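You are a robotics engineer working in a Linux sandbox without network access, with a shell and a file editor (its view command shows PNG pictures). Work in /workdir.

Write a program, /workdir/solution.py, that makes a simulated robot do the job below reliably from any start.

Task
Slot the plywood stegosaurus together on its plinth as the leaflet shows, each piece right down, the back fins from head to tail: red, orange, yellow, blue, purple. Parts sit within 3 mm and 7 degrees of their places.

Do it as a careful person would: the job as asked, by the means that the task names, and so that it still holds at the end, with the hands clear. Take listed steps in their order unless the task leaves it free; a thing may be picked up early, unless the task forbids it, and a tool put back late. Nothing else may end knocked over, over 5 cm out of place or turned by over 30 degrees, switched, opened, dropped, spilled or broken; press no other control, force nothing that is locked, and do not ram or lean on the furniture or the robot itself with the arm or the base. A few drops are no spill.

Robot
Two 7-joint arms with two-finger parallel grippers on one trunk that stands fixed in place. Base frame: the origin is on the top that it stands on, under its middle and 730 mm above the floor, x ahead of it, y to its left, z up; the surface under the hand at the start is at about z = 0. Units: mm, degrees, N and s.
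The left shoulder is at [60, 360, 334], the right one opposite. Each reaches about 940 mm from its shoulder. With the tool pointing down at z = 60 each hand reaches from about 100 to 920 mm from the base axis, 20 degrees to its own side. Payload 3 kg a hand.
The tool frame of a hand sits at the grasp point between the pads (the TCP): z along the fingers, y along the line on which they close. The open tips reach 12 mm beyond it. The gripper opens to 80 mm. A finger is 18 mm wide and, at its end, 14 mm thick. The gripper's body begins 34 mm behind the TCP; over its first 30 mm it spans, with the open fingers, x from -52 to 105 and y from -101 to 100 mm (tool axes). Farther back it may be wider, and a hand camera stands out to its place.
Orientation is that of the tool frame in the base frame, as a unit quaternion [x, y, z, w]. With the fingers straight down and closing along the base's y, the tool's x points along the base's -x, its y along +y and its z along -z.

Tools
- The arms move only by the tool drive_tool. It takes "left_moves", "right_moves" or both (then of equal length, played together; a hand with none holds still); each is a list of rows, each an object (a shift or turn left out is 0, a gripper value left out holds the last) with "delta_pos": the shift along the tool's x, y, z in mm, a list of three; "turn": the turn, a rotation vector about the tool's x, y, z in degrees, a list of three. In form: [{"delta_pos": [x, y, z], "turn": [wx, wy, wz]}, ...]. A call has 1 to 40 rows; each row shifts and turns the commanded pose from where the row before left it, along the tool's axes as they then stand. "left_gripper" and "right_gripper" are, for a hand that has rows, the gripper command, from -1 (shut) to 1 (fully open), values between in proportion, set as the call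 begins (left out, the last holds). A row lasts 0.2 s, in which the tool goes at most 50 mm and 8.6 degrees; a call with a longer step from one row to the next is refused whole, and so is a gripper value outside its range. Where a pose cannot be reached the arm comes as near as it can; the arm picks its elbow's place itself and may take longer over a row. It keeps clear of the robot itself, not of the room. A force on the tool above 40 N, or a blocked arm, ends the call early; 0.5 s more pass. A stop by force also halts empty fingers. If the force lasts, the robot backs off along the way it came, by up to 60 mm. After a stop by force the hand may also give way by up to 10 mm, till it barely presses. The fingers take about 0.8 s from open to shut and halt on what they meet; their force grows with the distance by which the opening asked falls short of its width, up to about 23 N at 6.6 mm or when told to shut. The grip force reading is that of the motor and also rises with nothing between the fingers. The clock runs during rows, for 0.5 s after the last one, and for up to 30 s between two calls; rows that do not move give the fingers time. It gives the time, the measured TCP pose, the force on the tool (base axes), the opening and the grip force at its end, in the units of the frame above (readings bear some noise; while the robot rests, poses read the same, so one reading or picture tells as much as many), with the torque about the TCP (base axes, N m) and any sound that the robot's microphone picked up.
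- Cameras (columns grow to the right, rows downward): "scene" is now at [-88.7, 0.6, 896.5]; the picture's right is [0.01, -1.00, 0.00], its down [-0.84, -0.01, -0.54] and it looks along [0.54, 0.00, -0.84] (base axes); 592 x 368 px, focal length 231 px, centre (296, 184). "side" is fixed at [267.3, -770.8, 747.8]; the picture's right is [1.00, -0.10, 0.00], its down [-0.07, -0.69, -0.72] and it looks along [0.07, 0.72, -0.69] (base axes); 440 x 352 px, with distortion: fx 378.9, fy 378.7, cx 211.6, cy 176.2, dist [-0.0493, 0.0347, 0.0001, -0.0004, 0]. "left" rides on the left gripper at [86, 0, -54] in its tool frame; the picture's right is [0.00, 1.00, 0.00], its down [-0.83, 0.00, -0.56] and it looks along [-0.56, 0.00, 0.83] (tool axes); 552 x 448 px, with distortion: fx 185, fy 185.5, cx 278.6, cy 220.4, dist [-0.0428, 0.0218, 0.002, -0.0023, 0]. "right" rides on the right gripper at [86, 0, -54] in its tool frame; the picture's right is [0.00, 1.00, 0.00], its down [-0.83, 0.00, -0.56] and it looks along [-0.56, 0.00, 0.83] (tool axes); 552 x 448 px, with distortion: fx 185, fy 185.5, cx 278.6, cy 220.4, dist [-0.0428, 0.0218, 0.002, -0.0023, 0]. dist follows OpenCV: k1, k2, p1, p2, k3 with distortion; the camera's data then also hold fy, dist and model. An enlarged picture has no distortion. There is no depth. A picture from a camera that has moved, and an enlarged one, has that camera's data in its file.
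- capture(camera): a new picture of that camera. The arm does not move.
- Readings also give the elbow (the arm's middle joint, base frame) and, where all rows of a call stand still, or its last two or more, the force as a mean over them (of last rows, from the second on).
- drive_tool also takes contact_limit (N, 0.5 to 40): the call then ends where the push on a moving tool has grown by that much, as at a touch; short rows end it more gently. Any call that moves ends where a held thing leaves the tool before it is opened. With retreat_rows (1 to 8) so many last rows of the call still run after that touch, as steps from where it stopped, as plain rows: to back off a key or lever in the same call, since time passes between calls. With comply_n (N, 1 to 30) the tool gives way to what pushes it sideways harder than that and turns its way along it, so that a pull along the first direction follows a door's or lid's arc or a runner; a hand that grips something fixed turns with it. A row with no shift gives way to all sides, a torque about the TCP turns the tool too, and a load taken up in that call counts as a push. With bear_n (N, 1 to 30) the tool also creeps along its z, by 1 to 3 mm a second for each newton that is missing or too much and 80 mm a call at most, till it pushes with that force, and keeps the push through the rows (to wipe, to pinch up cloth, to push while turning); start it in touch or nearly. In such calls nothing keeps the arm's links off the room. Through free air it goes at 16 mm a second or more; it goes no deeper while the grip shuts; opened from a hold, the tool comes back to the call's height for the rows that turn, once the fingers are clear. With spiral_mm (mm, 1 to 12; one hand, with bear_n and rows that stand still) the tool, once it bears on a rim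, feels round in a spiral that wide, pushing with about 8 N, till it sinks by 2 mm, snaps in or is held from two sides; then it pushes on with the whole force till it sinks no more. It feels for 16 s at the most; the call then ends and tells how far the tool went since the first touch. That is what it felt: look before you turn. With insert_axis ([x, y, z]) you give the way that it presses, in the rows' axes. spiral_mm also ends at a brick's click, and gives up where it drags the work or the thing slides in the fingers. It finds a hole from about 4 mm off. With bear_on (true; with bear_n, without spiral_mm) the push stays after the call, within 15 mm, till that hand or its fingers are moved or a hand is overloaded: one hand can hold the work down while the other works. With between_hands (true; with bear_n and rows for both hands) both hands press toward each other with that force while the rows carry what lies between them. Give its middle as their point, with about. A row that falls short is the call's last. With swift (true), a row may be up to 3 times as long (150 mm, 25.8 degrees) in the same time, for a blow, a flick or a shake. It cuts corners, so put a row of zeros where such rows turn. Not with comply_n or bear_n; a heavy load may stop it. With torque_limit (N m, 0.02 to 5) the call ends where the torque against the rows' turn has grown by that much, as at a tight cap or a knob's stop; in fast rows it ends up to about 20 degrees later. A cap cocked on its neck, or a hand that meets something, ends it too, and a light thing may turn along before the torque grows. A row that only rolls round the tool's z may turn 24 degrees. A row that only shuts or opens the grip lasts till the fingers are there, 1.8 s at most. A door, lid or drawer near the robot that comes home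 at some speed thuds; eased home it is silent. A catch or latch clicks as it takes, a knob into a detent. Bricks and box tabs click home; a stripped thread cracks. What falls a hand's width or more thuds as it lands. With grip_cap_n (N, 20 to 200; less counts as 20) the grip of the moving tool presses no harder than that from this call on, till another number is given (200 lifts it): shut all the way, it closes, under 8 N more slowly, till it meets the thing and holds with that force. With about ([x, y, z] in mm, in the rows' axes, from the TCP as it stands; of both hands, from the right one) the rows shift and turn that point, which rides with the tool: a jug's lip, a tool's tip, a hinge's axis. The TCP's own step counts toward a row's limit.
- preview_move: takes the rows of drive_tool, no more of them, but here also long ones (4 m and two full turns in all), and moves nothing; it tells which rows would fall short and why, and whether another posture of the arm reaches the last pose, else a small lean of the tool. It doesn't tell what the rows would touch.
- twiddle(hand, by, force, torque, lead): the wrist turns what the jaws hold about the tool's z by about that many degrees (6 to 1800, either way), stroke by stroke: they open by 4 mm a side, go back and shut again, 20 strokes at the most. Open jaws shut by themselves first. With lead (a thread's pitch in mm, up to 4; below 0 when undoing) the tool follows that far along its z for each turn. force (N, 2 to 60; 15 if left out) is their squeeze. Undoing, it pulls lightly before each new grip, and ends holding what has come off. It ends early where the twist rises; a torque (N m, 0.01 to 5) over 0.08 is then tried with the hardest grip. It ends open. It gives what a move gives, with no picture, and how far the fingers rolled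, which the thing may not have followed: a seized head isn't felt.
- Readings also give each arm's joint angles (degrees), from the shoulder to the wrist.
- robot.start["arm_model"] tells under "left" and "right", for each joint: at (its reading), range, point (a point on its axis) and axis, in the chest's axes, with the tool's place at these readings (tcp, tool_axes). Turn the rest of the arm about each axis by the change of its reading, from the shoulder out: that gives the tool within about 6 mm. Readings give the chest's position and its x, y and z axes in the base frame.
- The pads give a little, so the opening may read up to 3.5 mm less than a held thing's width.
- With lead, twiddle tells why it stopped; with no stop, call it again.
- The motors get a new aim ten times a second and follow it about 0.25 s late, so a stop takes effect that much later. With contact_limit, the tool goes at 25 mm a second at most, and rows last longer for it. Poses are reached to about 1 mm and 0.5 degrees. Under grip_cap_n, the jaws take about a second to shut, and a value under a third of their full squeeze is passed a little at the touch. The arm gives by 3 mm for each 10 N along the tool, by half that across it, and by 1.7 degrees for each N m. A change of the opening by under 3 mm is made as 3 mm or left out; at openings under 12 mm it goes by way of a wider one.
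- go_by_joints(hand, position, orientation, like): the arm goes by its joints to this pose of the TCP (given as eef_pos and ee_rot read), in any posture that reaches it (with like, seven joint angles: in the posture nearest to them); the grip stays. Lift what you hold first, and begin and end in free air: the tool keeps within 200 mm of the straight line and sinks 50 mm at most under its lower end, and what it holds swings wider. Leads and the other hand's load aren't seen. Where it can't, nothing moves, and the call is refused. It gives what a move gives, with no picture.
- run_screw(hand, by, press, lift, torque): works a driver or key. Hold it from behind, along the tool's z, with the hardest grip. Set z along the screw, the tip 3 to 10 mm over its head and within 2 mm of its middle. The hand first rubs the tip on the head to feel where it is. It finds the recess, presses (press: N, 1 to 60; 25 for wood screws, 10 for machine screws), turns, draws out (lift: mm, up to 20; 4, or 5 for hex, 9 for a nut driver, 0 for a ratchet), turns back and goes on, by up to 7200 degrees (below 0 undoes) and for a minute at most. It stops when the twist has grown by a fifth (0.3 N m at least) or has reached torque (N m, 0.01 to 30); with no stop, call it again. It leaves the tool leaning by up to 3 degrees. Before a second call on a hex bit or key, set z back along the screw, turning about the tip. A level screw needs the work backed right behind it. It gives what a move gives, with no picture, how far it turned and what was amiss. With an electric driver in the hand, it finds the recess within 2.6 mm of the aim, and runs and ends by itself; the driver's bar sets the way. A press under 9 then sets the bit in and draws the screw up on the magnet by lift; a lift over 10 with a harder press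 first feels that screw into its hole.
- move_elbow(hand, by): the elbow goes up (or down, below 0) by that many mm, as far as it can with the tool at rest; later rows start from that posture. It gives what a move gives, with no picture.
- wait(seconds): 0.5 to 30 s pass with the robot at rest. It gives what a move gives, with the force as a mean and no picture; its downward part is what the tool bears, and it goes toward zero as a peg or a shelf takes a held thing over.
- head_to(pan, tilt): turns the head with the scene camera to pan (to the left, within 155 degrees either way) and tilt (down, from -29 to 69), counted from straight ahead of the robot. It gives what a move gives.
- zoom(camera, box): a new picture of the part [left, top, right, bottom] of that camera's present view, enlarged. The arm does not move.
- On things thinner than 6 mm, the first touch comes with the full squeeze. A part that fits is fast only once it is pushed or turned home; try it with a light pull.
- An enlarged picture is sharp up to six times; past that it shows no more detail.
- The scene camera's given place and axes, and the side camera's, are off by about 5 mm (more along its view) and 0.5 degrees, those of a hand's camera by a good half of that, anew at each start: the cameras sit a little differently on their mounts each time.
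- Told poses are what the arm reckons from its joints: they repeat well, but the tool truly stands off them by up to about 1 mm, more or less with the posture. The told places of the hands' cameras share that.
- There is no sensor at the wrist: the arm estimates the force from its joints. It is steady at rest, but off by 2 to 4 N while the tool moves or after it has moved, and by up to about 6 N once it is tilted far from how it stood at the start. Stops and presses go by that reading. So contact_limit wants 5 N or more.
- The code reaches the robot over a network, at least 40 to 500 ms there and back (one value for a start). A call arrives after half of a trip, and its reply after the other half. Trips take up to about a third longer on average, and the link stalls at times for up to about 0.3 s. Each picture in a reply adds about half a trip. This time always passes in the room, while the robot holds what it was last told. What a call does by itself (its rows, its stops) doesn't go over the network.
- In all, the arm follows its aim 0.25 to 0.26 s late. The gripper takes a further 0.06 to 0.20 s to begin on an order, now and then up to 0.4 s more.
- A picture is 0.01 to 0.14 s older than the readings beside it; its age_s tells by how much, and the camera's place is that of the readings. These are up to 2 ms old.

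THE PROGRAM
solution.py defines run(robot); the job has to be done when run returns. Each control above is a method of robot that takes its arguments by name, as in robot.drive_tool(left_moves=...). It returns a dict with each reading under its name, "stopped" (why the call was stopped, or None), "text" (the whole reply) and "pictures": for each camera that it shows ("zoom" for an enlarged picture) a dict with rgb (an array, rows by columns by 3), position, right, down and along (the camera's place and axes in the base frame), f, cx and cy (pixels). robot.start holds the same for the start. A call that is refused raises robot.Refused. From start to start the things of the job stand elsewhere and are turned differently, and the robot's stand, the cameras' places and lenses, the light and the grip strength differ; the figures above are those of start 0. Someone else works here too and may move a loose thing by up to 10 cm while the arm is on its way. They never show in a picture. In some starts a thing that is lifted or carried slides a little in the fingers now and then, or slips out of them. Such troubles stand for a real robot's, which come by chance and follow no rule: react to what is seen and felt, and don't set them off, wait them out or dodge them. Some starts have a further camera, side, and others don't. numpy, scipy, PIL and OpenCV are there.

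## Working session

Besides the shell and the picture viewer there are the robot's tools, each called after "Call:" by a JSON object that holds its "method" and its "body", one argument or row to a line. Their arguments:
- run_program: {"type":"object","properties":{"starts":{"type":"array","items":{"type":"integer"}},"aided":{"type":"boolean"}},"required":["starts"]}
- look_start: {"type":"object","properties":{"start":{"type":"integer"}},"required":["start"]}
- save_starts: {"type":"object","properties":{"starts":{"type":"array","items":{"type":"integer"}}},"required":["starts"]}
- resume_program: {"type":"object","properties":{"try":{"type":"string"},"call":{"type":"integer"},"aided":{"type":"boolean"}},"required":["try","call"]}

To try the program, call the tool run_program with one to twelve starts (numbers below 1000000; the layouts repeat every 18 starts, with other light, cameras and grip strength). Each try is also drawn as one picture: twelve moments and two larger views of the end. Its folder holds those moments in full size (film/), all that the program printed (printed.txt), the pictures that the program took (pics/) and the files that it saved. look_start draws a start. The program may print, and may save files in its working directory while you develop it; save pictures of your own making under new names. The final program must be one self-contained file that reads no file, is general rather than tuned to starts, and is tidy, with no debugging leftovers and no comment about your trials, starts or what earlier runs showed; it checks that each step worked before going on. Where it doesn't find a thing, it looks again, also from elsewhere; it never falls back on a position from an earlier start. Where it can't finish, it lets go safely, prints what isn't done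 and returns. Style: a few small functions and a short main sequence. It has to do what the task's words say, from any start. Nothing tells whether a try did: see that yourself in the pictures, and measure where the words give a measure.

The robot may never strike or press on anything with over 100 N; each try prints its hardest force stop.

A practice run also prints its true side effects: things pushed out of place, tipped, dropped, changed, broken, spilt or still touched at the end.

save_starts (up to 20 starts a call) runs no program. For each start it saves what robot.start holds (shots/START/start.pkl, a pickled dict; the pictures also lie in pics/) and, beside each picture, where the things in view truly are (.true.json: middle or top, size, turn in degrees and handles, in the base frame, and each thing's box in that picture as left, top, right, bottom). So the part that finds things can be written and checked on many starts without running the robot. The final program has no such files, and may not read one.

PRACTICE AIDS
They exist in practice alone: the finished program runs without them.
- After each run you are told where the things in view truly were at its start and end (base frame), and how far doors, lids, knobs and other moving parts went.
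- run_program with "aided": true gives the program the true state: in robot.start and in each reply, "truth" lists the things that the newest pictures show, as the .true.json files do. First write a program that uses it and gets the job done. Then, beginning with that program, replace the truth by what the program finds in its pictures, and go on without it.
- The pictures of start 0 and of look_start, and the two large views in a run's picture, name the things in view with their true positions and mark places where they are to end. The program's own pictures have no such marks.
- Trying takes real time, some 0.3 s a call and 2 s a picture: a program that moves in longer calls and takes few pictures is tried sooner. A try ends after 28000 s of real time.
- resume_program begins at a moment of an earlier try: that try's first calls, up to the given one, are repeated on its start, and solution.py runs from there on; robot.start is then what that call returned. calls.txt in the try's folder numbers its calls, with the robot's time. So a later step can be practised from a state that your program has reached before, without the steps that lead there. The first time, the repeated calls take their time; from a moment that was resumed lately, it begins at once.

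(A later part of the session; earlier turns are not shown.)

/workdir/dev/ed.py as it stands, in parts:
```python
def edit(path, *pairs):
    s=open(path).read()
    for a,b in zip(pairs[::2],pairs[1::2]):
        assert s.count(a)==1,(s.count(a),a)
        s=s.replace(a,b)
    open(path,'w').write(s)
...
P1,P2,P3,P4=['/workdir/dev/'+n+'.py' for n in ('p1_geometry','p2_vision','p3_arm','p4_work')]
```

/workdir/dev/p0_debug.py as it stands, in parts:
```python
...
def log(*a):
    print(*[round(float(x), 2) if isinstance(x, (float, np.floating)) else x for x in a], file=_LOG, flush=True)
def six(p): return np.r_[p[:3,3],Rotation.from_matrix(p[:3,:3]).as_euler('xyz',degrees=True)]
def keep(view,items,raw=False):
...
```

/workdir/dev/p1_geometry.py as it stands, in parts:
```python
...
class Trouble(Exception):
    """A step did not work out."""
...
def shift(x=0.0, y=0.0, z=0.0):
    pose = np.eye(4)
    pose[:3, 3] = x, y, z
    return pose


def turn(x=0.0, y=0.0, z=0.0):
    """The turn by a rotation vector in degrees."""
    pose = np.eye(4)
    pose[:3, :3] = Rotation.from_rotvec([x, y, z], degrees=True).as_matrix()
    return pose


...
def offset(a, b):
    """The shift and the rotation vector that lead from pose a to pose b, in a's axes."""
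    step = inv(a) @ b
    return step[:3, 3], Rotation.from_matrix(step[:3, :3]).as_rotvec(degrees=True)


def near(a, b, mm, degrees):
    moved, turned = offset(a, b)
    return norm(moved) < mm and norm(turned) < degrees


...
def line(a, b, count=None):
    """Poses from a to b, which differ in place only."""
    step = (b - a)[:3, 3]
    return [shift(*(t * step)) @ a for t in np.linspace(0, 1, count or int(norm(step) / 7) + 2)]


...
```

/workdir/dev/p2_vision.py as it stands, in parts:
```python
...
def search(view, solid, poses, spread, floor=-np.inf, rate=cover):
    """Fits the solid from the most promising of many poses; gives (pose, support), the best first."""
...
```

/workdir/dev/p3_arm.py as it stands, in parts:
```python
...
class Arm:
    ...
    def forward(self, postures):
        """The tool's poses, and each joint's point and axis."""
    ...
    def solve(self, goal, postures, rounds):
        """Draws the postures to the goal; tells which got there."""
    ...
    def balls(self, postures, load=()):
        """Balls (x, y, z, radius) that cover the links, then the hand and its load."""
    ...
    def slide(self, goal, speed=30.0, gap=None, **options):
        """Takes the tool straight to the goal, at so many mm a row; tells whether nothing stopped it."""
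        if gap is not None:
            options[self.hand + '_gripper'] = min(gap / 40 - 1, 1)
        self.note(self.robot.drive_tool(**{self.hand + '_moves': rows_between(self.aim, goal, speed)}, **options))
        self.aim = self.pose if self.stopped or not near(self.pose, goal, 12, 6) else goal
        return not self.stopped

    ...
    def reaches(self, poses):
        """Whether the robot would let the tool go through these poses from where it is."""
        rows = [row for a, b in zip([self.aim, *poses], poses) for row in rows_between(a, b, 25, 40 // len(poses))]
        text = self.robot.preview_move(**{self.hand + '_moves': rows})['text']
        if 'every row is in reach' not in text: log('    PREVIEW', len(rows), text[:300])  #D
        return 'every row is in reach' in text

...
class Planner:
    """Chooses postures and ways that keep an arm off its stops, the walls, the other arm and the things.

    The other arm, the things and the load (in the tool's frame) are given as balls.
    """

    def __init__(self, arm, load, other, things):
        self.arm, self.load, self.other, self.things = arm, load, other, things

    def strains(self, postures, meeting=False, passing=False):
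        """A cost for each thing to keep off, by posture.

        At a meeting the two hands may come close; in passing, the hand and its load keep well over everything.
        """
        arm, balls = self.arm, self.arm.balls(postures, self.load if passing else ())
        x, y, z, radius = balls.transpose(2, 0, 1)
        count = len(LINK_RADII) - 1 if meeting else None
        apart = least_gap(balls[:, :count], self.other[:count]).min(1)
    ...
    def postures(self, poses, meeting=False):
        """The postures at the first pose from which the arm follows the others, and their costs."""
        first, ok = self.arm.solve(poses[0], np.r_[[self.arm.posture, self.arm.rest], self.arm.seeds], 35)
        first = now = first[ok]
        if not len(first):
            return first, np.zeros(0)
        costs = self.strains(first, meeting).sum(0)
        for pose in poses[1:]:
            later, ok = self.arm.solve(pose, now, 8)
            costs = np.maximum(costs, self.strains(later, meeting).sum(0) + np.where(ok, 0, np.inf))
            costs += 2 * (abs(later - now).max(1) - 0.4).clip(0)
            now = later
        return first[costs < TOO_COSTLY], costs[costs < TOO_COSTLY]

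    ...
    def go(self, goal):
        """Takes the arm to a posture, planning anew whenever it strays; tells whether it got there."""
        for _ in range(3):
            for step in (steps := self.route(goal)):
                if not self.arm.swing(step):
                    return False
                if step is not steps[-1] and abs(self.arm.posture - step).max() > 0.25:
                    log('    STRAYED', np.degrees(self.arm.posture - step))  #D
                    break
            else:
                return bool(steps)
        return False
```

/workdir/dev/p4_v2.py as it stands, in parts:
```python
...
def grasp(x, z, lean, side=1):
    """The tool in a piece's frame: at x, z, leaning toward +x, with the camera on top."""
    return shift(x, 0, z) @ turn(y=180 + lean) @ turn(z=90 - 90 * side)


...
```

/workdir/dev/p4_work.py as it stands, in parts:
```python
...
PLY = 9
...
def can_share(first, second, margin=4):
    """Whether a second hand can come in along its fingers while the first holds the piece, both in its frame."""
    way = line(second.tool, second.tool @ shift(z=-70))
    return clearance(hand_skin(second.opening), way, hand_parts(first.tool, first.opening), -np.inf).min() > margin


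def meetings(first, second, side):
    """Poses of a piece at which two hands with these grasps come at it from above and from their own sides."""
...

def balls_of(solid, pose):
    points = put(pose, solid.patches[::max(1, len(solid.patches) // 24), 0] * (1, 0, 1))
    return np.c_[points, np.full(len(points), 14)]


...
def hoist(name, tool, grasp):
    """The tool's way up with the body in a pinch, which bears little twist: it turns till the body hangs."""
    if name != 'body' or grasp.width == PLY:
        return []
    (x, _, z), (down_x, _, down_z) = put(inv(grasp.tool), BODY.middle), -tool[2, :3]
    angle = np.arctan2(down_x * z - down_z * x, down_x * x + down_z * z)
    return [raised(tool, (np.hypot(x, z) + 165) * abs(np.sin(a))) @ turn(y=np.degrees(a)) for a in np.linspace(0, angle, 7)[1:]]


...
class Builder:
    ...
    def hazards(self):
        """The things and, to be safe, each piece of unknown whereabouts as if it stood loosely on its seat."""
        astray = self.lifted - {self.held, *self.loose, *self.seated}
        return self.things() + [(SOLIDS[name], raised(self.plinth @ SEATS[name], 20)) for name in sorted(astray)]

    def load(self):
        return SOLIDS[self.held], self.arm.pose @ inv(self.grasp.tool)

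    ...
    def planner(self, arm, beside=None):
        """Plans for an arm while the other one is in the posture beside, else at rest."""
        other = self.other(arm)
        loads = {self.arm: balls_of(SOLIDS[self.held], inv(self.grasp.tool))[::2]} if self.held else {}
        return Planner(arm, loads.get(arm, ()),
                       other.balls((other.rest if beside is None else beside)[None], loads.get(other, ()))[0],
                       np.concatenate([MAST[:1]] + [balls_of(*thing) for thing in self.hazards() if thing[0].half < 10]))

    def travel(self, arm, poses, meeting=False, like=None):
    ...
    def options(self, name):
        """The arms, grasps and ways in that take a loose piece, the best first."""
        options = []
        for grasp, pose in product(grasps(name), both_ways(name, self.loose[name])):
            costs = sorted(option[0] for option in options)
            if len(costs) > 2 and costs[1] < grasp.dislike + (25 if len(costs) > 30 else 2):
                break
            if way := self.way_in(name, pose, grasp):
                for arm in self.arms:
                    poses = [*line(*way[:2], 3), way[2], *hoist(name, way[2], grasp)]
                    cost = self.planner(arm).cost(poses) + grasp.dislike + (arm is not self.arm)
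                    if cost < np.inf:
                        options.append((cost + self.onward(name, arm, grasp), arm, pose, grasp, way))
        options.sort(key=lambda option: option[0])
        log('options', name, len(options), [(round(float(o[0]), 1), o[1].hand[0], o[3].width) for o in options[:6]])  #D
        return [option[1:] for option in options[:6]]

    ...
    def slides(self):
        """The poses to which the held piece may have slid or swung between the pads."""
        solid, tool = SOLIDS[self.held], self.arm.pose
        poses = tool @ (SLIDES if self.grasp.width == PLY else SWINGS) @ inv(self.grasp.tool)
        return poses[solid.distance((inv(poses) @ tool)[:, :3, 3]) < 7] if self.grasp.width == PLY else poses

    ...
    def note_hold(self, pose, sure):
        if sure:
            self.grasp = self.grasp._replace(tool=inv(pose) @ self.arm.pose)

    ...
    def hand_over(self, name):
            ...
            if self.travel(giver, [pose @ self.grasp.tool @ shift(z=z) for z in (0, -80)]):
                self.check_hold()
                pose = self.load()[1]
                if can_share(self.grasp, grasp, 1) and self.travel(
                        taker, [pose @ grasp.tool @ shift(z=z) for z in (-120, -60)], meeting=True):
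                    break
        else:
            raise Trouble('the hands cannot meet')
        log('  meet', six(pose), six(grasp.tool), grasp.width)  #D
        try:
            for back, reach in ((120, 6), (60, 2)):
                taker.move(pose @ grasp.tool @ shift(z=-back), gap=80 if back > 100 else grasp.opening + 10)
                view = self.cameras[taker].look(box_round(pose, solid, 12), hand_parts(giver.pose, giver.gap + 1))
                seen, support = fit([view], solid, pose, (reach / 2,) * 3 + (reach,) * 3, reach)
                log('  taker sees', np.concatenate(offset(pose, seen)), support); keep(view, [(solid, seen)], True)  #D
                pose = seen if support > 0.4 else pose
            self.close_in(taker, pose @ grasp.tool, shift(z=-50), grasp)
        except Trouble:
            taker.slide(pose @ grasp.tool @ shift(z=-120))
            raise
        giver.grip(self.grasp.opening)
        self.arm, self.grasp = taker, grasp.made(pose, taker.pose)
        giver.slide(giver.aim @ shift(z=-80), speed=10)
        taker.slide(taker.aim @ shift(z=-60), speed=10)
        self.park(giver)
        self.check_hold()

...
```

View /tmp/m.png

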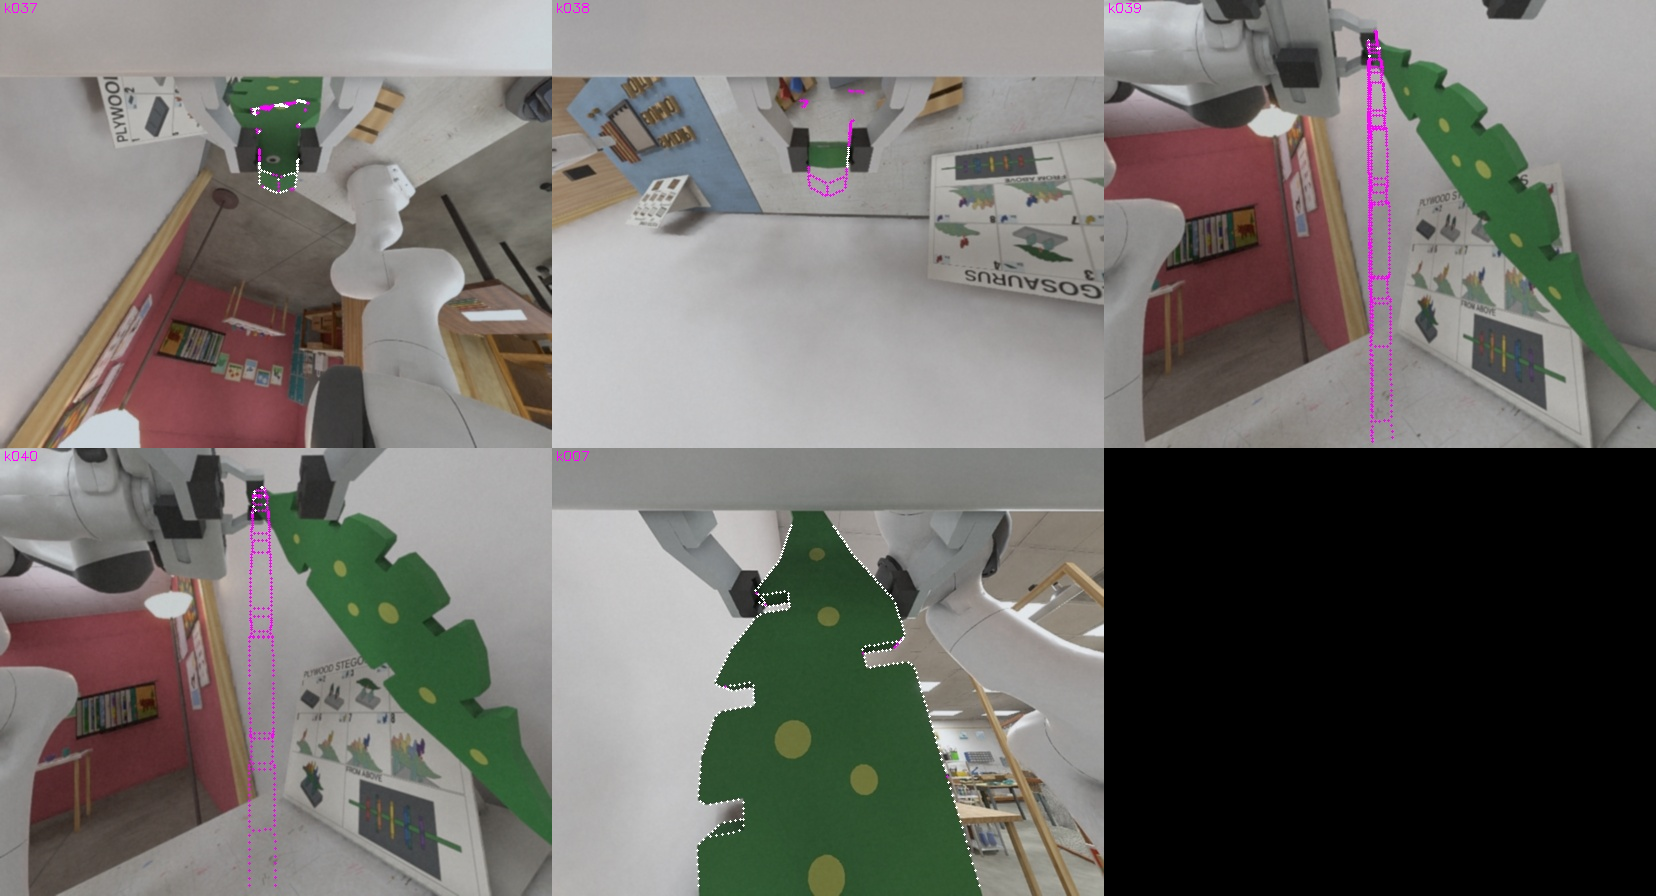

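```bash
cd /workdir && cp dev/p4_work.py dev/p4_v7.py && cp dev/p3_arm.py dev/p3_v7.py && cat dev/ed.py && cat dev/p2_vision.py
```

```text
def edit(path, *pairs):
    s=open(path).read()
    for a,b in zip(pairs[::2],pairs[1::2]):
        assert s.count(a)==1,(s.count(a),a)
        s=s.replace(a,b)
    open(path,'w').write(s)
def between(path,a,b):
    s=open(path).read(); i=s.index(a); return s[i:s.index(b,i)]
P1,P2,P3,P4=['/workdir/dev/'+n+'.py' for n in ('p1_geometry','p2_vision','p3_arm','p4_work')]

# ---------------------------------------------------------------- vision

PAINTS = {'red': (2, 11, 0.45), 'orange': (22, 8, 0.64), 'yellow': (46, 11, 0.66), 'green': (104, 42, 0.28),
          'teal': (172, 22, 0.25), 'blue': (228, 12, 0.40), 'purple': (290, 42, 0.28)}


def frame_of(picture):
    pose = shift(*picture['position'])
    pose[:3, :3] = Rotation.from_matrix([picture[k] for k in ('right', 'down', 'along')]).as_matrix().T
    return pose


def white_of(picture):
    """The colour of the bare top and walls as this camera shows it."""
    pixels = picture['rgb'].reshape(-1, 3).astype(float)
    low, high = pixels.min(1), pixels.max(1)
    pale = pixels[(low > np.percentile(low, 55)) & (high < 245) & (low > 0.6 * high)]
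    return np.median(pale / pale.mean(1, keepdims=True), 0) * np.median(pale)


def lookup(image, spots):
    spots = spots.astype(np.float32)
    return cv2.remap(image, spots[..., 0], spots[..., 1], cv2.INTER_LINEAR)


class View:
    """A picture, the place it was taken from, and the solids known to stand in the way."""

    def __init__(self, picture, white, pose, blockers=()):
        self.pose, self.blockers = pose, list(blockers)
        self.focal, self.centre = picture['f'], np.array([picture['cx'], picture['cy']]) - 0.5
        self.image = cv2.GaussianBlur((picture['rgb'] / white).astype(np.float32), (0, 0), 0.7)
        self.size = np.array(self.image.shape[1::-1])
        self.hsv = cv2.cvtColor(cv2.GaussianBlur(self.image, (0, 0), 0.6), cv2.COLOR_RGB2HSV)
        self.masks = {}

    def project(self, points):
        local = put(inv(self.pose), points)
        return local[..., :2] / np.maximum(local[..., 2:], 1) * self.focal + self.centre

    def mask(self, colour):
        if colour not in self.masks:
            hue, saturation, value = cv2.split(self.hsv)
            if colour == 'slate':
                red, _, blue = cv2.split(cv2.blur(self.image, (3, 3)))
                hit = (saturation * value < 0.15) & ((value < 0.45) | (value < 0.75) & (blue > 1.05 * red))
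            else:
                middle, width, least = PAINTS[colour]
                hit = (abs((hue - middle + 180) % 360 - 180) < width) & (saturation > least) & (saturation * value > 0.04)
            self.masks[colour] = hit.astype(np.float32)
        return self.masks[colour]

    def without(self, solid):
        """The same view for measuring a solid that was taken as standing in the way."""
        view = copy(self)
        view.blockers = [blocker for blocker in self.blockers if blocker[0] is not solid]
        return view

    def account_for(self, things):
        """Takes known things as standing in the way, and their colour as explained."""
        self.blockers += things
        for solid, pose in self.blockers:
            if solid is LEG and (put(inv(self.pose) @ pose, solid.corners)[..., 2] > 20).all():
                for rim in self.project(put(pose, solid.corners)).astype(np.int32):
                    cv2.fillPoly(self.mask(solid.colour), [rim], 0.3)
                    cv2.polylines(self.mask(solid.colour), [rim], True, 0.3, int(4 * self.focal / norm(self.pose[:3, 3] - pose[:3, 3])) + 2)

    def shows(self, points, blockers=()):
        spots = self.project(points)
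        shown = ((spots > 4) & (spots < self.size - 5)).all(1)
        for solid, pose in (*self.blockers, *blockers):
            back = inv(pose)
            shown[shown] = ~solid.hides(put(back, points[shown]), put(back, self.pose[:3, 3]))
        return shown


class Edges:
    """The edges of a solid at a pose, and where a view shows them within so many mm of there."""

    def __init__(self, view, solid, pose, reach, floor=-np.inf):
        eye = put(inv(pose), view.pose[:3, 3])
        points, along, first, second = solid.samples.transpose(1, 0, 2)
        facing = [np.sum((eye - points) * normal, 1) > 0 for normal in (first, second)]
        outer = facing[0] != facing[1]
        keep = (outer | (facing[0] & (np.sum(first * second, 1) < 0.96))) & (put(pose, points)[:, 2] > floor)
        outside = put(pose, points + 0.1 * (first + second))
        keep[keep] = view.shows(outside[keep], [(solid, pose)])
        behind = eye + 4 * (points + 0.4 * (first + second) - eye)[keep]
        self.view, self.points, self.outer = view, points[keep], outer[keep] & ~solid.hides(behind, eye)
        self.scale = view.focal / norm(eye - self.points, axis=1)
        self.spots = view.project(put(pose, self.points))
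        tangents = view.project(put(pose, self.points + 0.1 * along[keep])) - self.spots
        self.lengths = (norm(tangents, axis=1) / 0.1 / self.scale).clip(0, 1)
        self.normals = tangents[:, ::-1] * (1, -1) / (norm(tangents, axis=1)[:, None] + 1e-9)
        self.normals *= np.sign(np.sum((view.project(outside[keep]) - self.spots) * self.normals, 1))[:, None]
        self.weights = np.zeros(0)
        if keep.any():
            self.reach = float(np.clip(reach * np.median(self.scale), 1.5, 45))
            self._seek(view.mask(solid.colour))

    def _seek(self, mask):
        steps = np.arange(-np.ceil(self.reach) - 3, np.ceil(self.reach) + 3.1, 0.5)
        lines = self.spots[:, None] + steps[:, None] * self.normals[:, None]
        aside = self.normals[:, None, ::-1] * (1, -1)
        profile = sum(lookup(self.view.image, lines + k * aside) for k in (-1.5, 0, 1.5)) / 3
        paint = lookup(mask, lines)
        slope = norm(profile[:, 6:-4] - profile[:, 4:-6], axis=2)
        before, top, after = slope[:, :-2], slope[:, 1:-1], slope[:, 2:]
        inner, outer = paint[:, 1:-11], paint[:, 11:-1]
        peaks = top * (top >= after) * (top > before) * inner
        likely = np.where(self.outer[:, None], 1 - 0.85 * outer, outer) * np.exp(-(steps[6:-6] / self.reach) ** 2)
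        best = np.arange(len(top)), (np.sqrt(peaks) * likely).argmax(1)
        bend = np.minimum(before - 2 * top + after, -1e-6)[best]
        found = steps[6:-6][best[1]] + (0.25 * (before - after)[best] / bend).clip(-0.5, 0.5)
        self.credit = 1 - 0.5 * outer[best]
        self.spots = self.spots + found[:, None] * self.normals
        self.weights = ((peaks * (likely > 0.01))[best] / 0.08 - 0.15).clip(0, 1) * self.lengths

    def misses(self, pose):
        return np.sum((self.view.project(put(pose, self.points)) - self.spots) * self.normals, 1)

    def support(self, pose):
        """The share of the outline that the picture bears out, in the direction where that is least."""
        close = (abs(self.misses(pose)) < 0.8 + 0.25 * self.scale) & (self.weights > 0.1 * self.lengths)
        angles = np.radians(np.arange(0, 180, 10))
        shares = (self.normals @ [np.cos(angles), np.sin(angles)]) ** 2 * (self.lengths * self.outer)[:, None]
        return ((close * self.credit @ shares + 2) / (shares.sum(0) + 2)).min() * min(1, close.sum() / 30)


def nudge(step):
    return shift(*step[:3]) @ turn(*step[3:])


def fit(views, solid, guess, spread, reach=4.0, floor=-np.inf, start=None):
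    """The pose near the guess that lays the solid's edges on those seen, and its support.

    The spread tells how far the guess may be off: in mm along, and degrees about, the solid's axes.
    """
    pose, spread = guess if start is None else start, np.array(spread, float)
    for reach in np.maximum(reach * np.array([1, 0.7, 0.45, 0.25, 0.12, 0]), 0.5):
        seen = [edges for edges in (Edges(v, solid, pose, reach, floor) for v in views) if edges.weights.sum() > 5]
        if not seen:
            return guess, 0.0
        for _ in range(3):
            normal, pull = np.diag(spread ** -2), np.concatenate(offset(guess, pose)) / spread ** 2
            for edges in seen:
                miss = edges.misses(pose)
                slope = np.array([edges.misses(pose @ nudge(step)) - miss for step in 0.01 * np.eye(6)]) / 0.01
                noise = 0.25 * edges.reach
                weights = edges.weights / (1 + (miss / noise) ** 2) / (2 * noise ** 2)
                normal, pull = normal + slope * weights @ slope.T, pull + slope @ (weights * miss)
            pose = pose @ nudge(-np.linalg.solve(normal, pull))
    return pose, max(edges.support(pose) for edges in seen)


def agreement(view, solid, pose):
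    """How much of the solid's edges the view shows just where they should be."""
    edges = Edges(view, solid, pose, 0.5)
    return np.sum(edges.weights * (abs(edges.misses(pose)) < 1))


def best_of(fits, views, solid):
    return max(fits, key=lambda result: sum(agreement(view, solid, result[0]) for view in views))


def around(step, axes='xy'):
    """No shift, and shifts by a step either way along these axes."""
    return sorted(set(product(*((-step, 0, step) if axis in axes else (0,) for axis in 'xyz'))))


def settle(views, solid, guess, spread, reach, steps, floor=-np.inf):
    """The fit that the views bear out best, of those begun at these steps from the guess."""
    return best_of([fit(views, solid, guess, spread, reach, floor, guess @ shift(*step)) for step in steps], views, solid)


def cover(view, solid, poses, floor):
    """For each pose, the solid's area in the picture that has its colour, less the rest of that area."""
    points, faces = solid.patches.transpose(1, 0, 2).astype(np.float32)
    local = (inv(view.pose) @ poses).astype(np.float32)
    spots = points @ local[:, :3, :3].transpose(0, 2, 1) + local[:, None, :3, 3]
    depth = np.maximum(spots[..., 2], 20)
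    area = -np.einsum('mkj,mkj->mk', faces @ local[:, :3, :3].transpose(0, 2, 1), spots) / depth ** 3
    area *= (area > 0) & (poses[:, 2, :3] @ points.T + poses[:, 2, 3:] > floor)
    others = sum(view.mask(colour) for colour in PAINTS if colour != solid.colour)
    worth = 2 * view.mask(solid.colour) - 1 + 0.6 * others
    return np.sum(area * lookup(worth, spots[..., :2] / depth[..., None] * view.focal + view.centre), 1)


def band(view, solid, poses, floor=None):
    """The same for a solid seen edge-on: how well its width, row by row, is that of the coloured band."""
    rows = np.arange(3, view.size[1] - 3, 5)
    local = inv(poses) @ view.pose
    across = (inv(view.pose) @ poses[0])[:3, 1]
    down = (rows - view.centre[1]) / view.focal
    rays = np.c_[-(across[1] * down + across[2]) / across[0], down, np.ones(len(rows))]
    columns = (rays[:, :1] + np.linspace(-0.16, 0.16, 321)) * view.focal + view.centre[0]
    seen = lookup(view.mask(solid.colour), np.stack([columns, rows[:, None] + 0 * columns], 2)).sum(1) / 1000
    flat = (rays @ local[:, :3, :3].transpose(0, 2, 1))[:, :, None, ::2].astype(np.float32)
    to_corner = (solid.outline - local[:, None, None, 0:3:2, 3]).astype(np.float32)
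    scale = cross2(flat, solid.sides.astype(np.float32)) + 1e-9
    depth, on_side = cross2(to_corner, solid.sides) / scale, cross2(to_corner, flat) / scale
    width = 2 * solid.half / np.where((on_side >= 0) & (on_side < 1) & (depth > 0), depth, np.inf).min(2)
    shown = (width > 0) | (seen > 0)
    return np.sum(shown / (1 + abs(width - seen) / 0.01), 1) / np.maximum(shown.sum(1), 1)


def search(view, solid, poses, spread, floor=-np.inf, rate=cover):
    """Fits the solid from the most promising of many poses; gives (pose, support), the best first."""
    if not len(poses):
        return []
    scores = np.concatenate([rate(view, solid, part, floor) for part in np.array_split(poses, len(poses) // 500 + 1)])
    marks = solid.radius * np.array([(0.7, 0, 0.7, 1 / solid.radius), (-0.7, 0, 0.7, 1 / solid.radius)])
    ends, found = poses @ marks.T, []
    while len(found) < 6 and scores.max() > 0:
        best = scores.argmax()
        found.append(fit([view], solid, poses[best], spread, max(4, solid.radius / 15), floor))
        scores[norm(ends - ends[best], axis=1).max(1) < 0.12 * solid.radius] = 0
    return sorted(found, key=lambda result: -result[1])


def placings(view, solid, stance, low, high, turns):
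    """Poses of the solid in a stance all over a patch of the top, wherever its colour is near."""
    step = max(3, solid.radius / 20)
    x, y = np.meshgrid(np.arange(low[0], high[0], step), np.arange(low[1], high[1], step))
    core = put(stance, solid.middle)
    places = np.stack([x, y, np.full(x.shape, core[2])], 2)
    size = int(12 * view.focal / norm(view.pose[:3, 3] - places.mean((0, 1)))) | 1
    places = places[lookup(cv2.blur(view.mask(solid.colour), (size, size)), view.project(places)) > 0.2]
    poses = np.array([turn(z=yaw) @ shift(*-core) @ stance for yaw in turns]) + np.zeros((len(places), 1, 4, 4))
    poses[:, :, :3, 3] += places[:, None]
    return poses.reshape(-1, 4, 4)


def stains(view, solid, spot, leaflet_y):
    """Places near a spot of the top where the view shows much of the solid's colour, the likeliest first.

    Places far off and to the left of leaflet_y are left out: the leaflet shows the same colours.
    """
    reach = np.arange(-420, 421, 3)
    places = np.stack([*np.meshgrid(spot[0] + reach, spot[1] + reach), np.full((len(reach),) * 2, 20)], 2)
    size = int(solid.radius / 3) | 1
    share = cv2.blur((lookup(view.mask(solid.colour), view.project(places)) > 0.5).astype(np.float32), (size, size))
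    share *= np.exp(-(norm(places[..., :2] - spot[:2], axis=2) / 450) ** 2)
    share *= (places[..., 0] > -110) & (places[..., 0] < np.where(places[..., 1] > leaflet_y, 560, 740))
    found = []
    while len(found) < 2 and share.max() > 0.05:
        found.append((share.max(), places.reshape(-1, 3)[share.argmax()]))
        share[norm(places - found[-1][1], axis=2) < solid.radius + 40] = 0
    return found


def tumble(views, solid, spot, seat):
    """The pose at which the views show a solid that lies or leans any way near the spot, or is in its seat."""
    rng, reach = np.random.default_rng(0), solid.radius + 70
    cloud = rng.uniform((-reach, -reach, 0), (reach, reach, 210), (400, 500, 3)) + (*spot[:2], 0)
    votes = sum(lookup(view.mask(solid.colour), view.project(cloud)) for view in views)
    cloud = cloud[votes >= np.sort(votes, None)[-60] - 0.2]
    turns = Rotation.concatenate([Rotation.random(2500, random_state=rng), Rotation.from_euler(
        'xz', np.c_[rng.choice((-90, 90), 1500), rng.uniform(0, 360, 1500)], degrees=True)])
    middles = rng.choice(cloud, len(turns)) + turns.apply(solid.middle - rng.choice(solid.patches[:, 0], len(turns)))

    def rate(turns, middles):
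        poses = np.tile(np.eye(4), (len(turns), 1, 1))
        poses[:, :3, :3], poses[:, :3, 3] = turns.as_matrix(), middles - turns.apply(solid.middle)
        poses[:, 2, 3] = np.maximum(poses[:, 2, 3], -(poses[:, 2, :3] @ solid.corners.reshape(-1, 3).T).min(1))
        return poses, sum(cover(view, solid, poses, -np.inf) for view in views)

    best = np.argsort(-rate(turns, middles)[1])[:60]
    for count, scale in zip((60, 50, 40, 30, 24, 18, 14, 12, 10, 10), np.geomspace(0.25, 0.025, 10)):
        parents = np.repeat(best[:count], 40)
        noise = scale * rng.normal(size=(len(parents), 6)) * (np.arange(len(parents)) % 40 > 0)[:, None]
        turns = turns[parents] * Rotation.from_rotvec(noise[:, :3] * (1, 40 / max(solid.radius, 40), 40 / max(solid.radius, 40)))
        middles = middles[parents] + 25 * noise[:, 3:]
        poses, scores = rate(turns, middles)
        best = scores.reshape(count, 40).argmax(1) + 40 * np.arange(count)
        best = best[np.argsort(-scores[best])]
    flips = [poses[best[0]] @ shift(*solid.middle) @ turn(*axis) @ shift(*-solid.middle) for axis in 180 * np.eye(3)]
    pose, _ = best_of([fit(views, solid, pose, (6,) * 6, 4) for pose in (*poses[best[:5]], *flips, seat)], views, solid)
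    return fit(views, solid, pose, (6,) * 6, 2)


class Camera:
    """Takes enlarged pictures of chosen places, from the head or from a hand."""

    def __init__(self, robot, name, arm=None):
        self.robot, self.name, self.arm = robot, name, arm
        self.lens = robot.start['pictures'][name]
        self.white = white_of(self.lens)
        self.told = self.mount = inv(self.carrier()) @ frame_of(self.lens)

    def carrier(self):
        return self.arm.pose if self.arm else np.eye(4)

    def look(self, points=None, blockers=()):
        """A view of the points, or of everything."""
        size = np.array(self.lens['rgb'].shape[1::-1])
        low, high = 0 * size, size
        if self.arm:
            self.arm.note(self.robot.wait(seconds=0.5))
        if points is not None:
            local = put(inv(self.carrier() @ self.mount), np.reshape(points, (-1, 3)))
            spots = local[:, :2] / np.maximum(local[:, 2:], 10) * self.lens['f'] + (self.lens['cx'], self.lens['cy'])
            low, high = (spots.min(0) - 10).clip(0, size - 60), (spots.max(0) + 10).clip(60, size)
        picture = self.robot.zoom(camera=self.name, box=[int(v) for v in (*low, *high)])['pictures']['zoom']
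        if self.arm:
            self.arm.pose[:3, :3] = (frame_of(picture) @ inv(self.told))[:3, :3]
            fingers = [(FINGER, self.arm.pose @ turn(z=a) @ shift(self.arm.gap / 2)) for a in (90, -90)]
            blockers = [*blockers, *fingers, (PALM, self.arm.pose)]
        else:
            self.mount = frame_of(picture)
        return View(picture, self.white, self.carrier() @ self.mount, blockers)

    def calibrate(self):
        """Finds how the camera truly sits on the hand from how it shows the open pads against the bare wall."""
        views, rest = [], self.arm.aim
        for lean in (45, 30):
            self.arm.slide(rest @ turn(y=-lean))
            views.append(self.look(box_round(self.arm.pose, PADS, 8)))
            views[-1].pose, views[-1].blockers = self.mount, []
        self.arm.slide(rest)
        pads, support = settle(views, PADS, np.eye(4), (4, 4, 4, 0.3, 0.05, 0.3), 4, around(5, 'xyz'))
        log('  pads', support)  #D
        if support > 0.7:
            self.mount = inv(pads) @ self.mount
```

```bash
cd /workdir && cat dev/p1_geometry.py
```

```text
"""Slots the plywood stegosaurus together: legs, body, then the fins from head to tail.

Every piece is a flat outline 9 mm thick. Its pose is found by laying that outline over
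the pictures, in the rack, in the fingers and on the model. Poses are 4 x 4 matrices.
"""
from contextlib import suppress
from copy import copy
from functools import cache
from itertools import islice, product
from typing import NamedTuple

import cv2
import numpy as np
from scipy.spatial import cKDTree
from scipy.spatial.transform import Rotation


class Trouble(Exception):
    """A step did not work out."""


class Lost(Exception):
    """Trying again will not help."""


# ---------------------------------------------------------------- poses

def shift(x=0.0, y=0.0, z=0.0):
    pose = np.eye(4)
    pose[:3, 3] = x, y, z
    return pose


def turn(x=0.0, y=0.0, z=0.0):
    """The turn by a rotation vector in degrees."""
    pose = np.eye(4)
    pose[:3, :3] = Rotation.from_rotvec([x, y, z], degrees=True).as_matrix()
    return pose


inv = np.linalg.inv
norm = np.linalg.norm


def put(pose, points):
    return np.asarray(points) @ pose[:3, :3].T + pose[:3, 3]


def offset(a, b):
    """The shift and the rotation vector that lead from pose a to pose b, in a's axes."""
    step = inv(a) @ b
    return step[:3, 3], Rotation.from_matrix(step[:3, :3]).as_rotvec(degrees=True)


def near(a, b, mm, degrees):
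    moved, turned = offset(a, b)
    return norm(moved) < mm and norm(turned) < degrees


def yaw_of(pose):
    return np.degrees(np.arctan2(pose[1, 0], pose[0, 0]))


def raised(pose, mm):
    return shift(z=mm) @ pose


def line(a, b, count=None):
    """Poses from a to b, which differ in place only."""
    step = (b - a)[:3, 3]
    return [shift(*(t * step)) @ a for t in np.linspace(0, 1, count or int(norm(step) / 7) + 2)]


# ---------------------------------------------------------------- shapes

class Solid:
    """A counter-clockwise outline in x and z, drawn out to y = -half and y = half."""

    def __init__(self, outline, half=4.5, colour=None, spacing=1.5, grooves=()):
        self.outline = np.array(outline, float)
        self.half, self.colour = half, colour
        self.sides = np.roll(self.outline, -1, 0) - self.outline
        x, z = self.outline.T
        self.corners = np.array([np.c_[x, np.full(len(x), y), z] for y in (-half, half)])
        self.normals = np.c_[self.sides[:, 1], 0 * x, -self.sides[:, 0]] / norm(self.sides, axis=1)[:, None]
        self.height = z.max()
        self.middle = np.array([0, 0, self.height / 2])
        self.radius = norm(self.corners - self.middle, axis=2).max()
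        self.samples = np.concatenate([sample_edge(*edge, spacing) for edge in self._edges(grooves)])
        self.patches = np.array(list(self._patches()))
        self.origin = self.outline.min(0) - 30
        free = np.ones((2 * (np.ptp(self.outline, axis=0)[::-1] + 60)).astype(int), np.uint8)
        cv2.fillPoly(free, [np.round(2 * (self.outline - self.origin)).astype(np.int32)], 0)
        self.field = np.subtract(*(cv2.distanceTransform(side, cv2.DIST_L2, 5) for side in (free, 1 - free))) / 2

    def _edges(self, grooves):
        """Each edge as its two ends and the normals of the two faces that meet in it."""
        for i, normal in enumerate(self.normals):
            for rim, y in zip(self.corners, (-1, 1)):
                yield rim[i], rim[(i + 1) % len(rim)], normal, (0, y, 0)
            yield *self.corners[:, i], normal, self.normals[i - 1]
        for rim in np.array(grooves, float):
            for a, b in zip(rim, np.roll(rim, -1, 0)):
                yield a, b, (0, 0, 1), np.cross((0, 0, 1), b - a) / norm(b - a)

    def _patches(self):
        """Bits of the surface, each as a point and its normal times its area."""
        contour = self.outline.astype(np.float32)
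        cell = np.sqrt(cv2.contourArea(contour) / 50)
        low, high = self.outline.min(0) + cell / 2, self.outline.max(0)
        for x in np.arange(low[0], high[0], cell):
            for z in np.arange(low[1], high[1], cell):
                if cv2.pointPolygonTest(contour, (x, z), False) > 0:
                    yield from (((x, s * self.half, z), (0, s * cell ** 2, 0)) for s in (-1, 1))
        across = max(2, round(2 * self.half / cell))
        for (x, z), side, normal in zip(self.outline, self.sides, self.normals):
            count = round(norm(side) / cell)
            for t in (np.arange(count) + 0.5) / max(count, 1):
                for y in self.half * ((2 * np.arange(across) + 1) / across - 1):
                    yield (x + t * side[0], y, z + t * side[1]), normal * norm(side) * 2 * self.half / count / across

    @cache
    def skin(self, spacing):
        """Points all over its surface."""
        rim = [start + t * side for start, side in zip(self.outline, self.sides)
               for t in np.linspace(0, 1, int(norm(side) / spacing) + 1, endpoint=False)]
        face = np.argwhere(self.field[::2 * spacing, ::2 * spacing] < -1)[:, ::-1] * spacing + self.origin
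        levels = np.linspace(-self.half, self.half, int(2 * self.half / spacing) + 2)
        return np.array([(x, y, z) for x, z in rim for y in levels] + [(x, y, z) for x, z in face for y in levels[[0, -1]]])

    def distance(self, points):
        """How far points in its own frame lie outside it, up to some 30 mm."""
        cells = (2 * (points[..., ::2] - self.origin) + 0.5).clip(0, np.array(self.field.shape[::-1]) - 1).astype(int)
        flat, across = self.field[cells[..., 1], cells[..., 0]], abs(points[..., 1]) - self.half
        return np.where((flat > 0) & (across > 0), np.hypot(flat, across), np.maximum(flat, across))

    def hides(self, points, eye):
        """Which of the points it hides from the eye, both in its own frame."""
        ray = eye - points
        rise = np.where(abs(ray[:, 1:2]) < 1e-9, 1e-9, ray[:, 1:2])
        span = np.sort(([-self.half, self.half] - points[:, 1:2]) / rise, axis=1).clip(0, 1)
        flat = ray[:, None, ::2]
        to_corner = self.outline - points[:, None, ::2]
        scale = cross2(flat, self.sides) + 1e-12
        on_ray, on_side = cross2(to_corner, self.sides) / scale, cross2(to_corner, flat) / scale
        crossed = (on_side >= 0) & (on_side < 1) & (on_ray > span[:, :1])
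        entered = (crossed & (on_ray < span[:, 1:])).any(1) | (crossed.sum(1) % 2 == 1)
        return entered & (span[:, 1] > span[:, 0])


def sample_edge(a, b, first, second, spacing):
    length = norm(b - a)
    count = max(2, round(length / spacing))
    along = (np.arange(count) + 0.75) / (count + 0.5)
    return [(a + t * (b - a), (b - a) / length, first, second) for t in along]


def cross2(a, b):
    return a[..., 0] * b[..., 1] - a[..., 1] * b[..., 0]


def mirrored(half):
    return half + [(-x, z) for x, z in half[::-1] if x]


def notch(x, bottom, mouth):
    """A 9.7 mm slot with an eased mouth, cut down from above or up from below."""
    s = np.sign(mouth - bottom)
    wall = [(6.85, mouth), (4.85, mouth - 3 * s), (4.85, bottom)]
    return [(x + s * u, z) for u, z in mirrored(wall)]


def fin(colour, scale):
    lobe = [(scale * x, 14 + scale * z) for x, z in ((38.1, 22.4), (28, 53.7), (7.7, 33.4), (0, 17.9))]
    return Solid(notch(0, 14, 0) + mirrored([(19, 0), (20, 14)] + lobe), colour=colour)


FIN_SCALES = {'red': 0.7, 'orange': 0.86, 'yellow': 1.0, 'blue': 0.93, 'purple': 0.77}
BACK_SLOTS = [(-84, 49, 65), (-42, 68, 84), (0, 74, 90), (42, 68, 84), (84, 49, 65)]
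BACK = [notch(*slot) for slot in BACK_SLOTS]
LEG = Solid(mirrored([(8, 50), (17, 38), (17, 0), (38.5, 0), (40, 1.5), (40, 50), (34, 80), (22, 99),
                      (6.85, 99), (4.85, 96), (4.85, 79)]), colour='teal')
BODY = Solid([(-165, 17), (-158, 9), (-105, 13), (-75, 0), *notch(-50, 20, 0), *notch(50, 20, 0), (75, 0),
              (105, 14), (140, 25), (170, 44), (135, 41), (108, 51), *BACK[4], (63, 77), *BACK[3], (21, 89),
              *BACK[2], (-21, 89), *BACK[1], (-63, 77), *BACK[0], (-108, 51), (-128, 37), (-160, 28)],
             colour='green', spacing=2)
PLINTH = Solid([(-120, 0), (120, 0), (120, 30), (-120, 30)], half=65, colour='slate', spacing=2.5,
               grooves=[[(x - 4.87, -40.5, 30), (x + 4.87, -40.5, 30), (x + 4.87, 40.5, 30), (x - 4.87, 40.5, 30)]
                        for x in (-50, 50)])
PADS = Solid([(-9, -5.9), (9, -5.9), (9, 8.95), (-9, 8.95)], half=49.5, colour='slate', spacing=0.4)
PADS.samples = np.array([(p, along, *normals) for p, along, *normals in PADS.samples
                         if (42 < abs(p[1]) < 47.5 and p[0] * p[2] > 0) or (abs(along[2]) and -4.5 < p[2] < 7)])
FINGER = Solid([(0.3, -7), (8, -36), (30, -36), (30, -22), (16, -4), (16, 13), (0.3, 13)], half=10, spacing=50)
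PALM = Solid([(-19, -100), (19, -100), (19, -33), (-19, -33)], half=102, spacing=50)

SOLIDS = {'front legs': LEG, 'hind legs': LEG, 'body': BODY, **{c: fin(c, k) for c, k in FIN_SCALES.items()}}
LEG_FLOOR = 16
BODY_FLOOR = LEG_FLOOR + 79 - 20
SEATS = {'front legs': shift(-50, 0, LEG_FLOOR) @ turn(z=90), 'hind legs': shift(50, 0, LEG_FLOOR) @ turn(z=90),
         'body': shift(z=BODY_FLOOR),
         **{c: shift(x, 0, BODY_FLOOR + z - 14) @ turn(z=90) for c, (x, z, _) in zip(FIN_SCALES, BACK_SLOTS)}}
RACK_FLOOR, RACK_TOP = 12, 24

RACKS = {solid: Solid(mirrored([(x, 0), (x, RACK_TOP)]), half=30, spacing=50)
         for solid, x in zip(SOLIDS.values(), (50, 50, 80, 35, 35, 35, 35, 35))}

TIP = Solid([(0, -6), (9, -9), (14, -20), (14, -34), (26.5, -34), (26.5, -21), (14, -4), (14, 9.5), (0, 9.5)], half=9.3)
HAND = [Solid(mirrored([(31, -100), (31, -60), (19, -55), (19, -34)]), half=102, spacing=50),
        Solid([(-54, -80), (105, -80), (105, -38), (-54, -40)], half=19, spacing=50),
        Solid(mirrored([(46, -190), (46, -100)]), half=46, spacing=50)]


def box_round(pose, solid, margin):
    return put(pose, solid.corners).reshape(-1, 1, 3) + margin * np.array(list(product((-1, 1), repeat=3)))


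def hand_parts(tool, gap):
    return [(TIP, tool @ turn(z=a) @ shift(gap / 2)) for a in (90, -90)] + [(part, tool) for part in HAND]


@cache
def hand_skin(gap):
    return np.concatenate([put(pose, part.skin(5 if part is TIP else 9)) for part, pose in hand_parts(np.eye(4), gap)])


def clearance(points, poses, things, top=0.0):
    """For each of the poses, how far the points that ride with it stay off the things and the top, up to 25 mm."""
    poses, points = np.reshape(poses, (-1, 4, 4)), points.astype(np.float32)
    least = np.minimum((poses[:, 2, :3] @ points.T + poses[:, 2, 3:]).min(1) - top, 25)
    span = norm(points, axis=1).max()
    for solid, place in things:
        local = (inv(place) @ poses).astype(np.float32)
        close = np.flatnonzero((norm(local[:, :3, 3] - solid.middle, axis=1) < span + solid.radius + 25) & (least > -9))
        for part in np.array_split(close, len(close) // 200 + 1):
            moved = points @ local[part, :3, :3].transpose(0, 2, 1) + local[part, None, :3, 3]
            least[part] = np.minimum(least[part], solid.distance(moved).min(1))
    return least
```

```bash
cd /workdir && python - <<'EOF'
exec(open('dev/ed.py').read())
edit(P3,
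'''    The other arm, the things and the load (in the tool's frame) are given as balls.
    """

    def __init__(self, arm, load, other, things):
        self.arm, self.load, self.other, self.things = arm, load, other, things
''',
'''    The other arm, the things and the load (in the tool's frame) are given as balls.
    With a load that dangles, the arm keeps its posture and the tool goes straight.
    """

    def __init__(self, arm, load, other, things, dangles):
        self.arm, self.load, self.other, self.things, self.dangles = arm, load, other, things, dangles
''',
'''        first, ok = self.arm.solve(poses[0], np.r_[[self.arm.posture, self.arm.rest], self.arm.seeds], 35)
''',
'''        seeds = np.r_[[self.arm.posture, self.arm.rest], self.arm.seeds]
        first, ok = self.arm.solve(poses[0], seeds[:1] if self.dangles else seeds, 35)
''',
'''tells whether it got there."""
        for _ in range(3):
''',
'''tells whether it got there."""
        if self.dangles:
            tool = self.arm.forward(goal[None])[0][0]
            return self.arm.reaches([tool]) and self.arm.slide(tool, speed=12)
        for _ in range(3):
''')
edit(P4,
'''def balls_of(solid, pose):''',
'''def hangings(pose, tool):
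    """The same for a piece that dangles from the tool: it is only shifted and turned about the plumb line."""
    return [shift(x, y, tool[2, 3]) @ turn(z=yaw) @ shift(*-tool[:3, 3]) @ pose
            for x, y, yaw in product((330, 400), (-100, 100), range(-90, 91, 30))]


def dangles(name, grasp):
    """Whether the piece swings between the pads: a pinch bears too little twist for the body."""
    return name == 'body' and grasp.width != PLY


def balls_of(solid, pose):''',
'''    """The tool's way up with the body in a pinch, which bears little twist: it turns till the body hangs."""
    if name != 'body' or grasp.width == PLY:
''',
'''    """The tool's way up with a piece that dangles: it turns along till the piece hangs."""
    if not dangles(name, grasp):
''',
'''for thing in self.hazards() if thing[0].half < 10]))
''',
'''for thing in self.hazards() if thing[0].half < 10]),
                       arm is self.arm and dangles(self.held, self.grasp))
''',
'''        options = []
        for onward, second in sorted(seconds, key=lambda option: option[0])[:4]:
            for pose in meetings(first, second, giver.side):
''',
'''        options, hung = [], dangles(name, first) and hangings(self.load()[1], giver.pose)
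        for onward, second in sorted(seconds, key=lambda option: option[0])[:4]:
            for pose in hung or meetings(first, second, giver.side):
''',
'''                log('  taker sees', np.concatenate(offset(pose, seen)), support); keep(view, [(solid, seen)], True)  #D
                pose = seen if support > 0.4 else pose
''',
'''                log('  taker sees', np.concatenate(offset(pose, seen)), support); keep(view, [(solid, seen)], True)  #D
                pose = seen if support > 0.4 else pose
                for seen, support in search(view, solid, self.slides(), (3,) * 6)[:1] if support < 0.6 else ():
                    log('  SWUNG', np.concatenate(offset(pose, seen)), support); keep(view, [(solid, seen)], True)  #D
                    self.note_hold(seen, support > 0.7)
                    if support > 0.7:
                        pose = seen
                        if not (can_share(self.grasp, grasp, 1) and near(taker.aim, pose @ grasp.tool, 200, 35)):
                            raise Trouble('it has swung in the fingers')
''',
'''        except Trouble:
            taker.slide(pose @ grasp.tool @ shift(z=-120))
            raise
''',
'''        except Trouble:
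            taker.slide(wait)
            raise
''',
'''        log('  meet', six(pose), six(grasp.tool), grasp.width)  #D
''',
'''        log('  meet', six(pose), six(grasp.tool), grasp.width)  #D
        wait = taker.aim
''')
EOF
grep -n "def hand_over" -A48 dev/p4_work.py
```

```text
647:    def hand_over(self, name):
648-        giver, taker, solid = self.arm, self.other(self.arm), SOLIDS[name]
649-        for pose, grasp in self.passes(name, taker):
650-            self.park(taker)
651-            if self.travel(giver, [pose @ self.grasp.tool @ shift(z=z) for z in (0, -80)]):
652-                self.check_hold()
653-                pose = self.load()[1]
654-                if can_share(self.grasp, grasp, 1) and self.travel(
655-                        taker, [pose @ grasp.tool @ shift(z=z) for z in (-120, -60)], meeting=True):
656-                    break
657-        else:
658-            raise Trouble('the hands cannot meet')
659-        log('  meet', six(pose), six(grasp.tool), grasp.width)  #D
660-        wait = taker.aim
661-        try:
662-            for back, reach in ((120, 6), (60, 2)):
663-                taker.move(pose @ grasp.tool @ shift(z=-back), gap=80 if back > 100 else grasp.opening + 10)
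664-                view = self.cameras[taker].look(box_round(pose, solid, 12), hand_parts(giver.pose, giver.gap + 1))
665-                seen, support = fit([view], solid, pose, (reach / 2,) * 3 + (reach,) * 3, reach)
666-                log('  taker sees', np.concatenate(offset(pose, seen)), support); keep(view, [(solid, seen)], True)  #D
667-                pose = seen if support > 0.4 else pose
668-                for seen, support in search(view, solid, self.slides(), (3,) * 6)[:1] if support < 0.6 else ():
669-                    log('  SWUNG', np.concatenate(offset(pose, seen)), support); keep(view, [(solid, seen)], True)  #D
670-                    self.note_hold(seen, support > 0.7)
671-                    if support > 0.7:
672-                        pose = seen
673-                        if not (can_share(self.grasp, grasp, 1) and near(taker.aim, pose @ grasp.tool, 200, 35)):
674-                            raise Trouble('it has swung in the fingers')
675-            self.close_in(taker, pose @ grasp.tool, shift(z=-50), grasp)
676-        except Trouble:
677-            taker.slide(wait)
678-            raise
679-        giver.grip(self.grasp.opening)
680-        self.arm, self.grasp = taker, grasp.made(pose, taker.pose)
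681-        giver.slide(giver.aim @ shift(z=-80), speed=10)
682-        taker.slide(taker.aim @ shift(z=-60), speed=10)
683-        self.park(giver)
684-        self.check_hold()
685-
686-    # -- placing
687-
688-    def carry(self, name):
689-        """Brings the piece over its seat, by way of the other hand if the grasp does not suit; gives that seat."""
690-        for _ in range(4):
691-            self.rise(self.arm)
692-            for _, seat, way in self.seatings(name, self.arm, self.grasp, -0.5):
693-                if self.travel(self.arm, way):
694-                    return seat
695-            self.hand_over(name)
```

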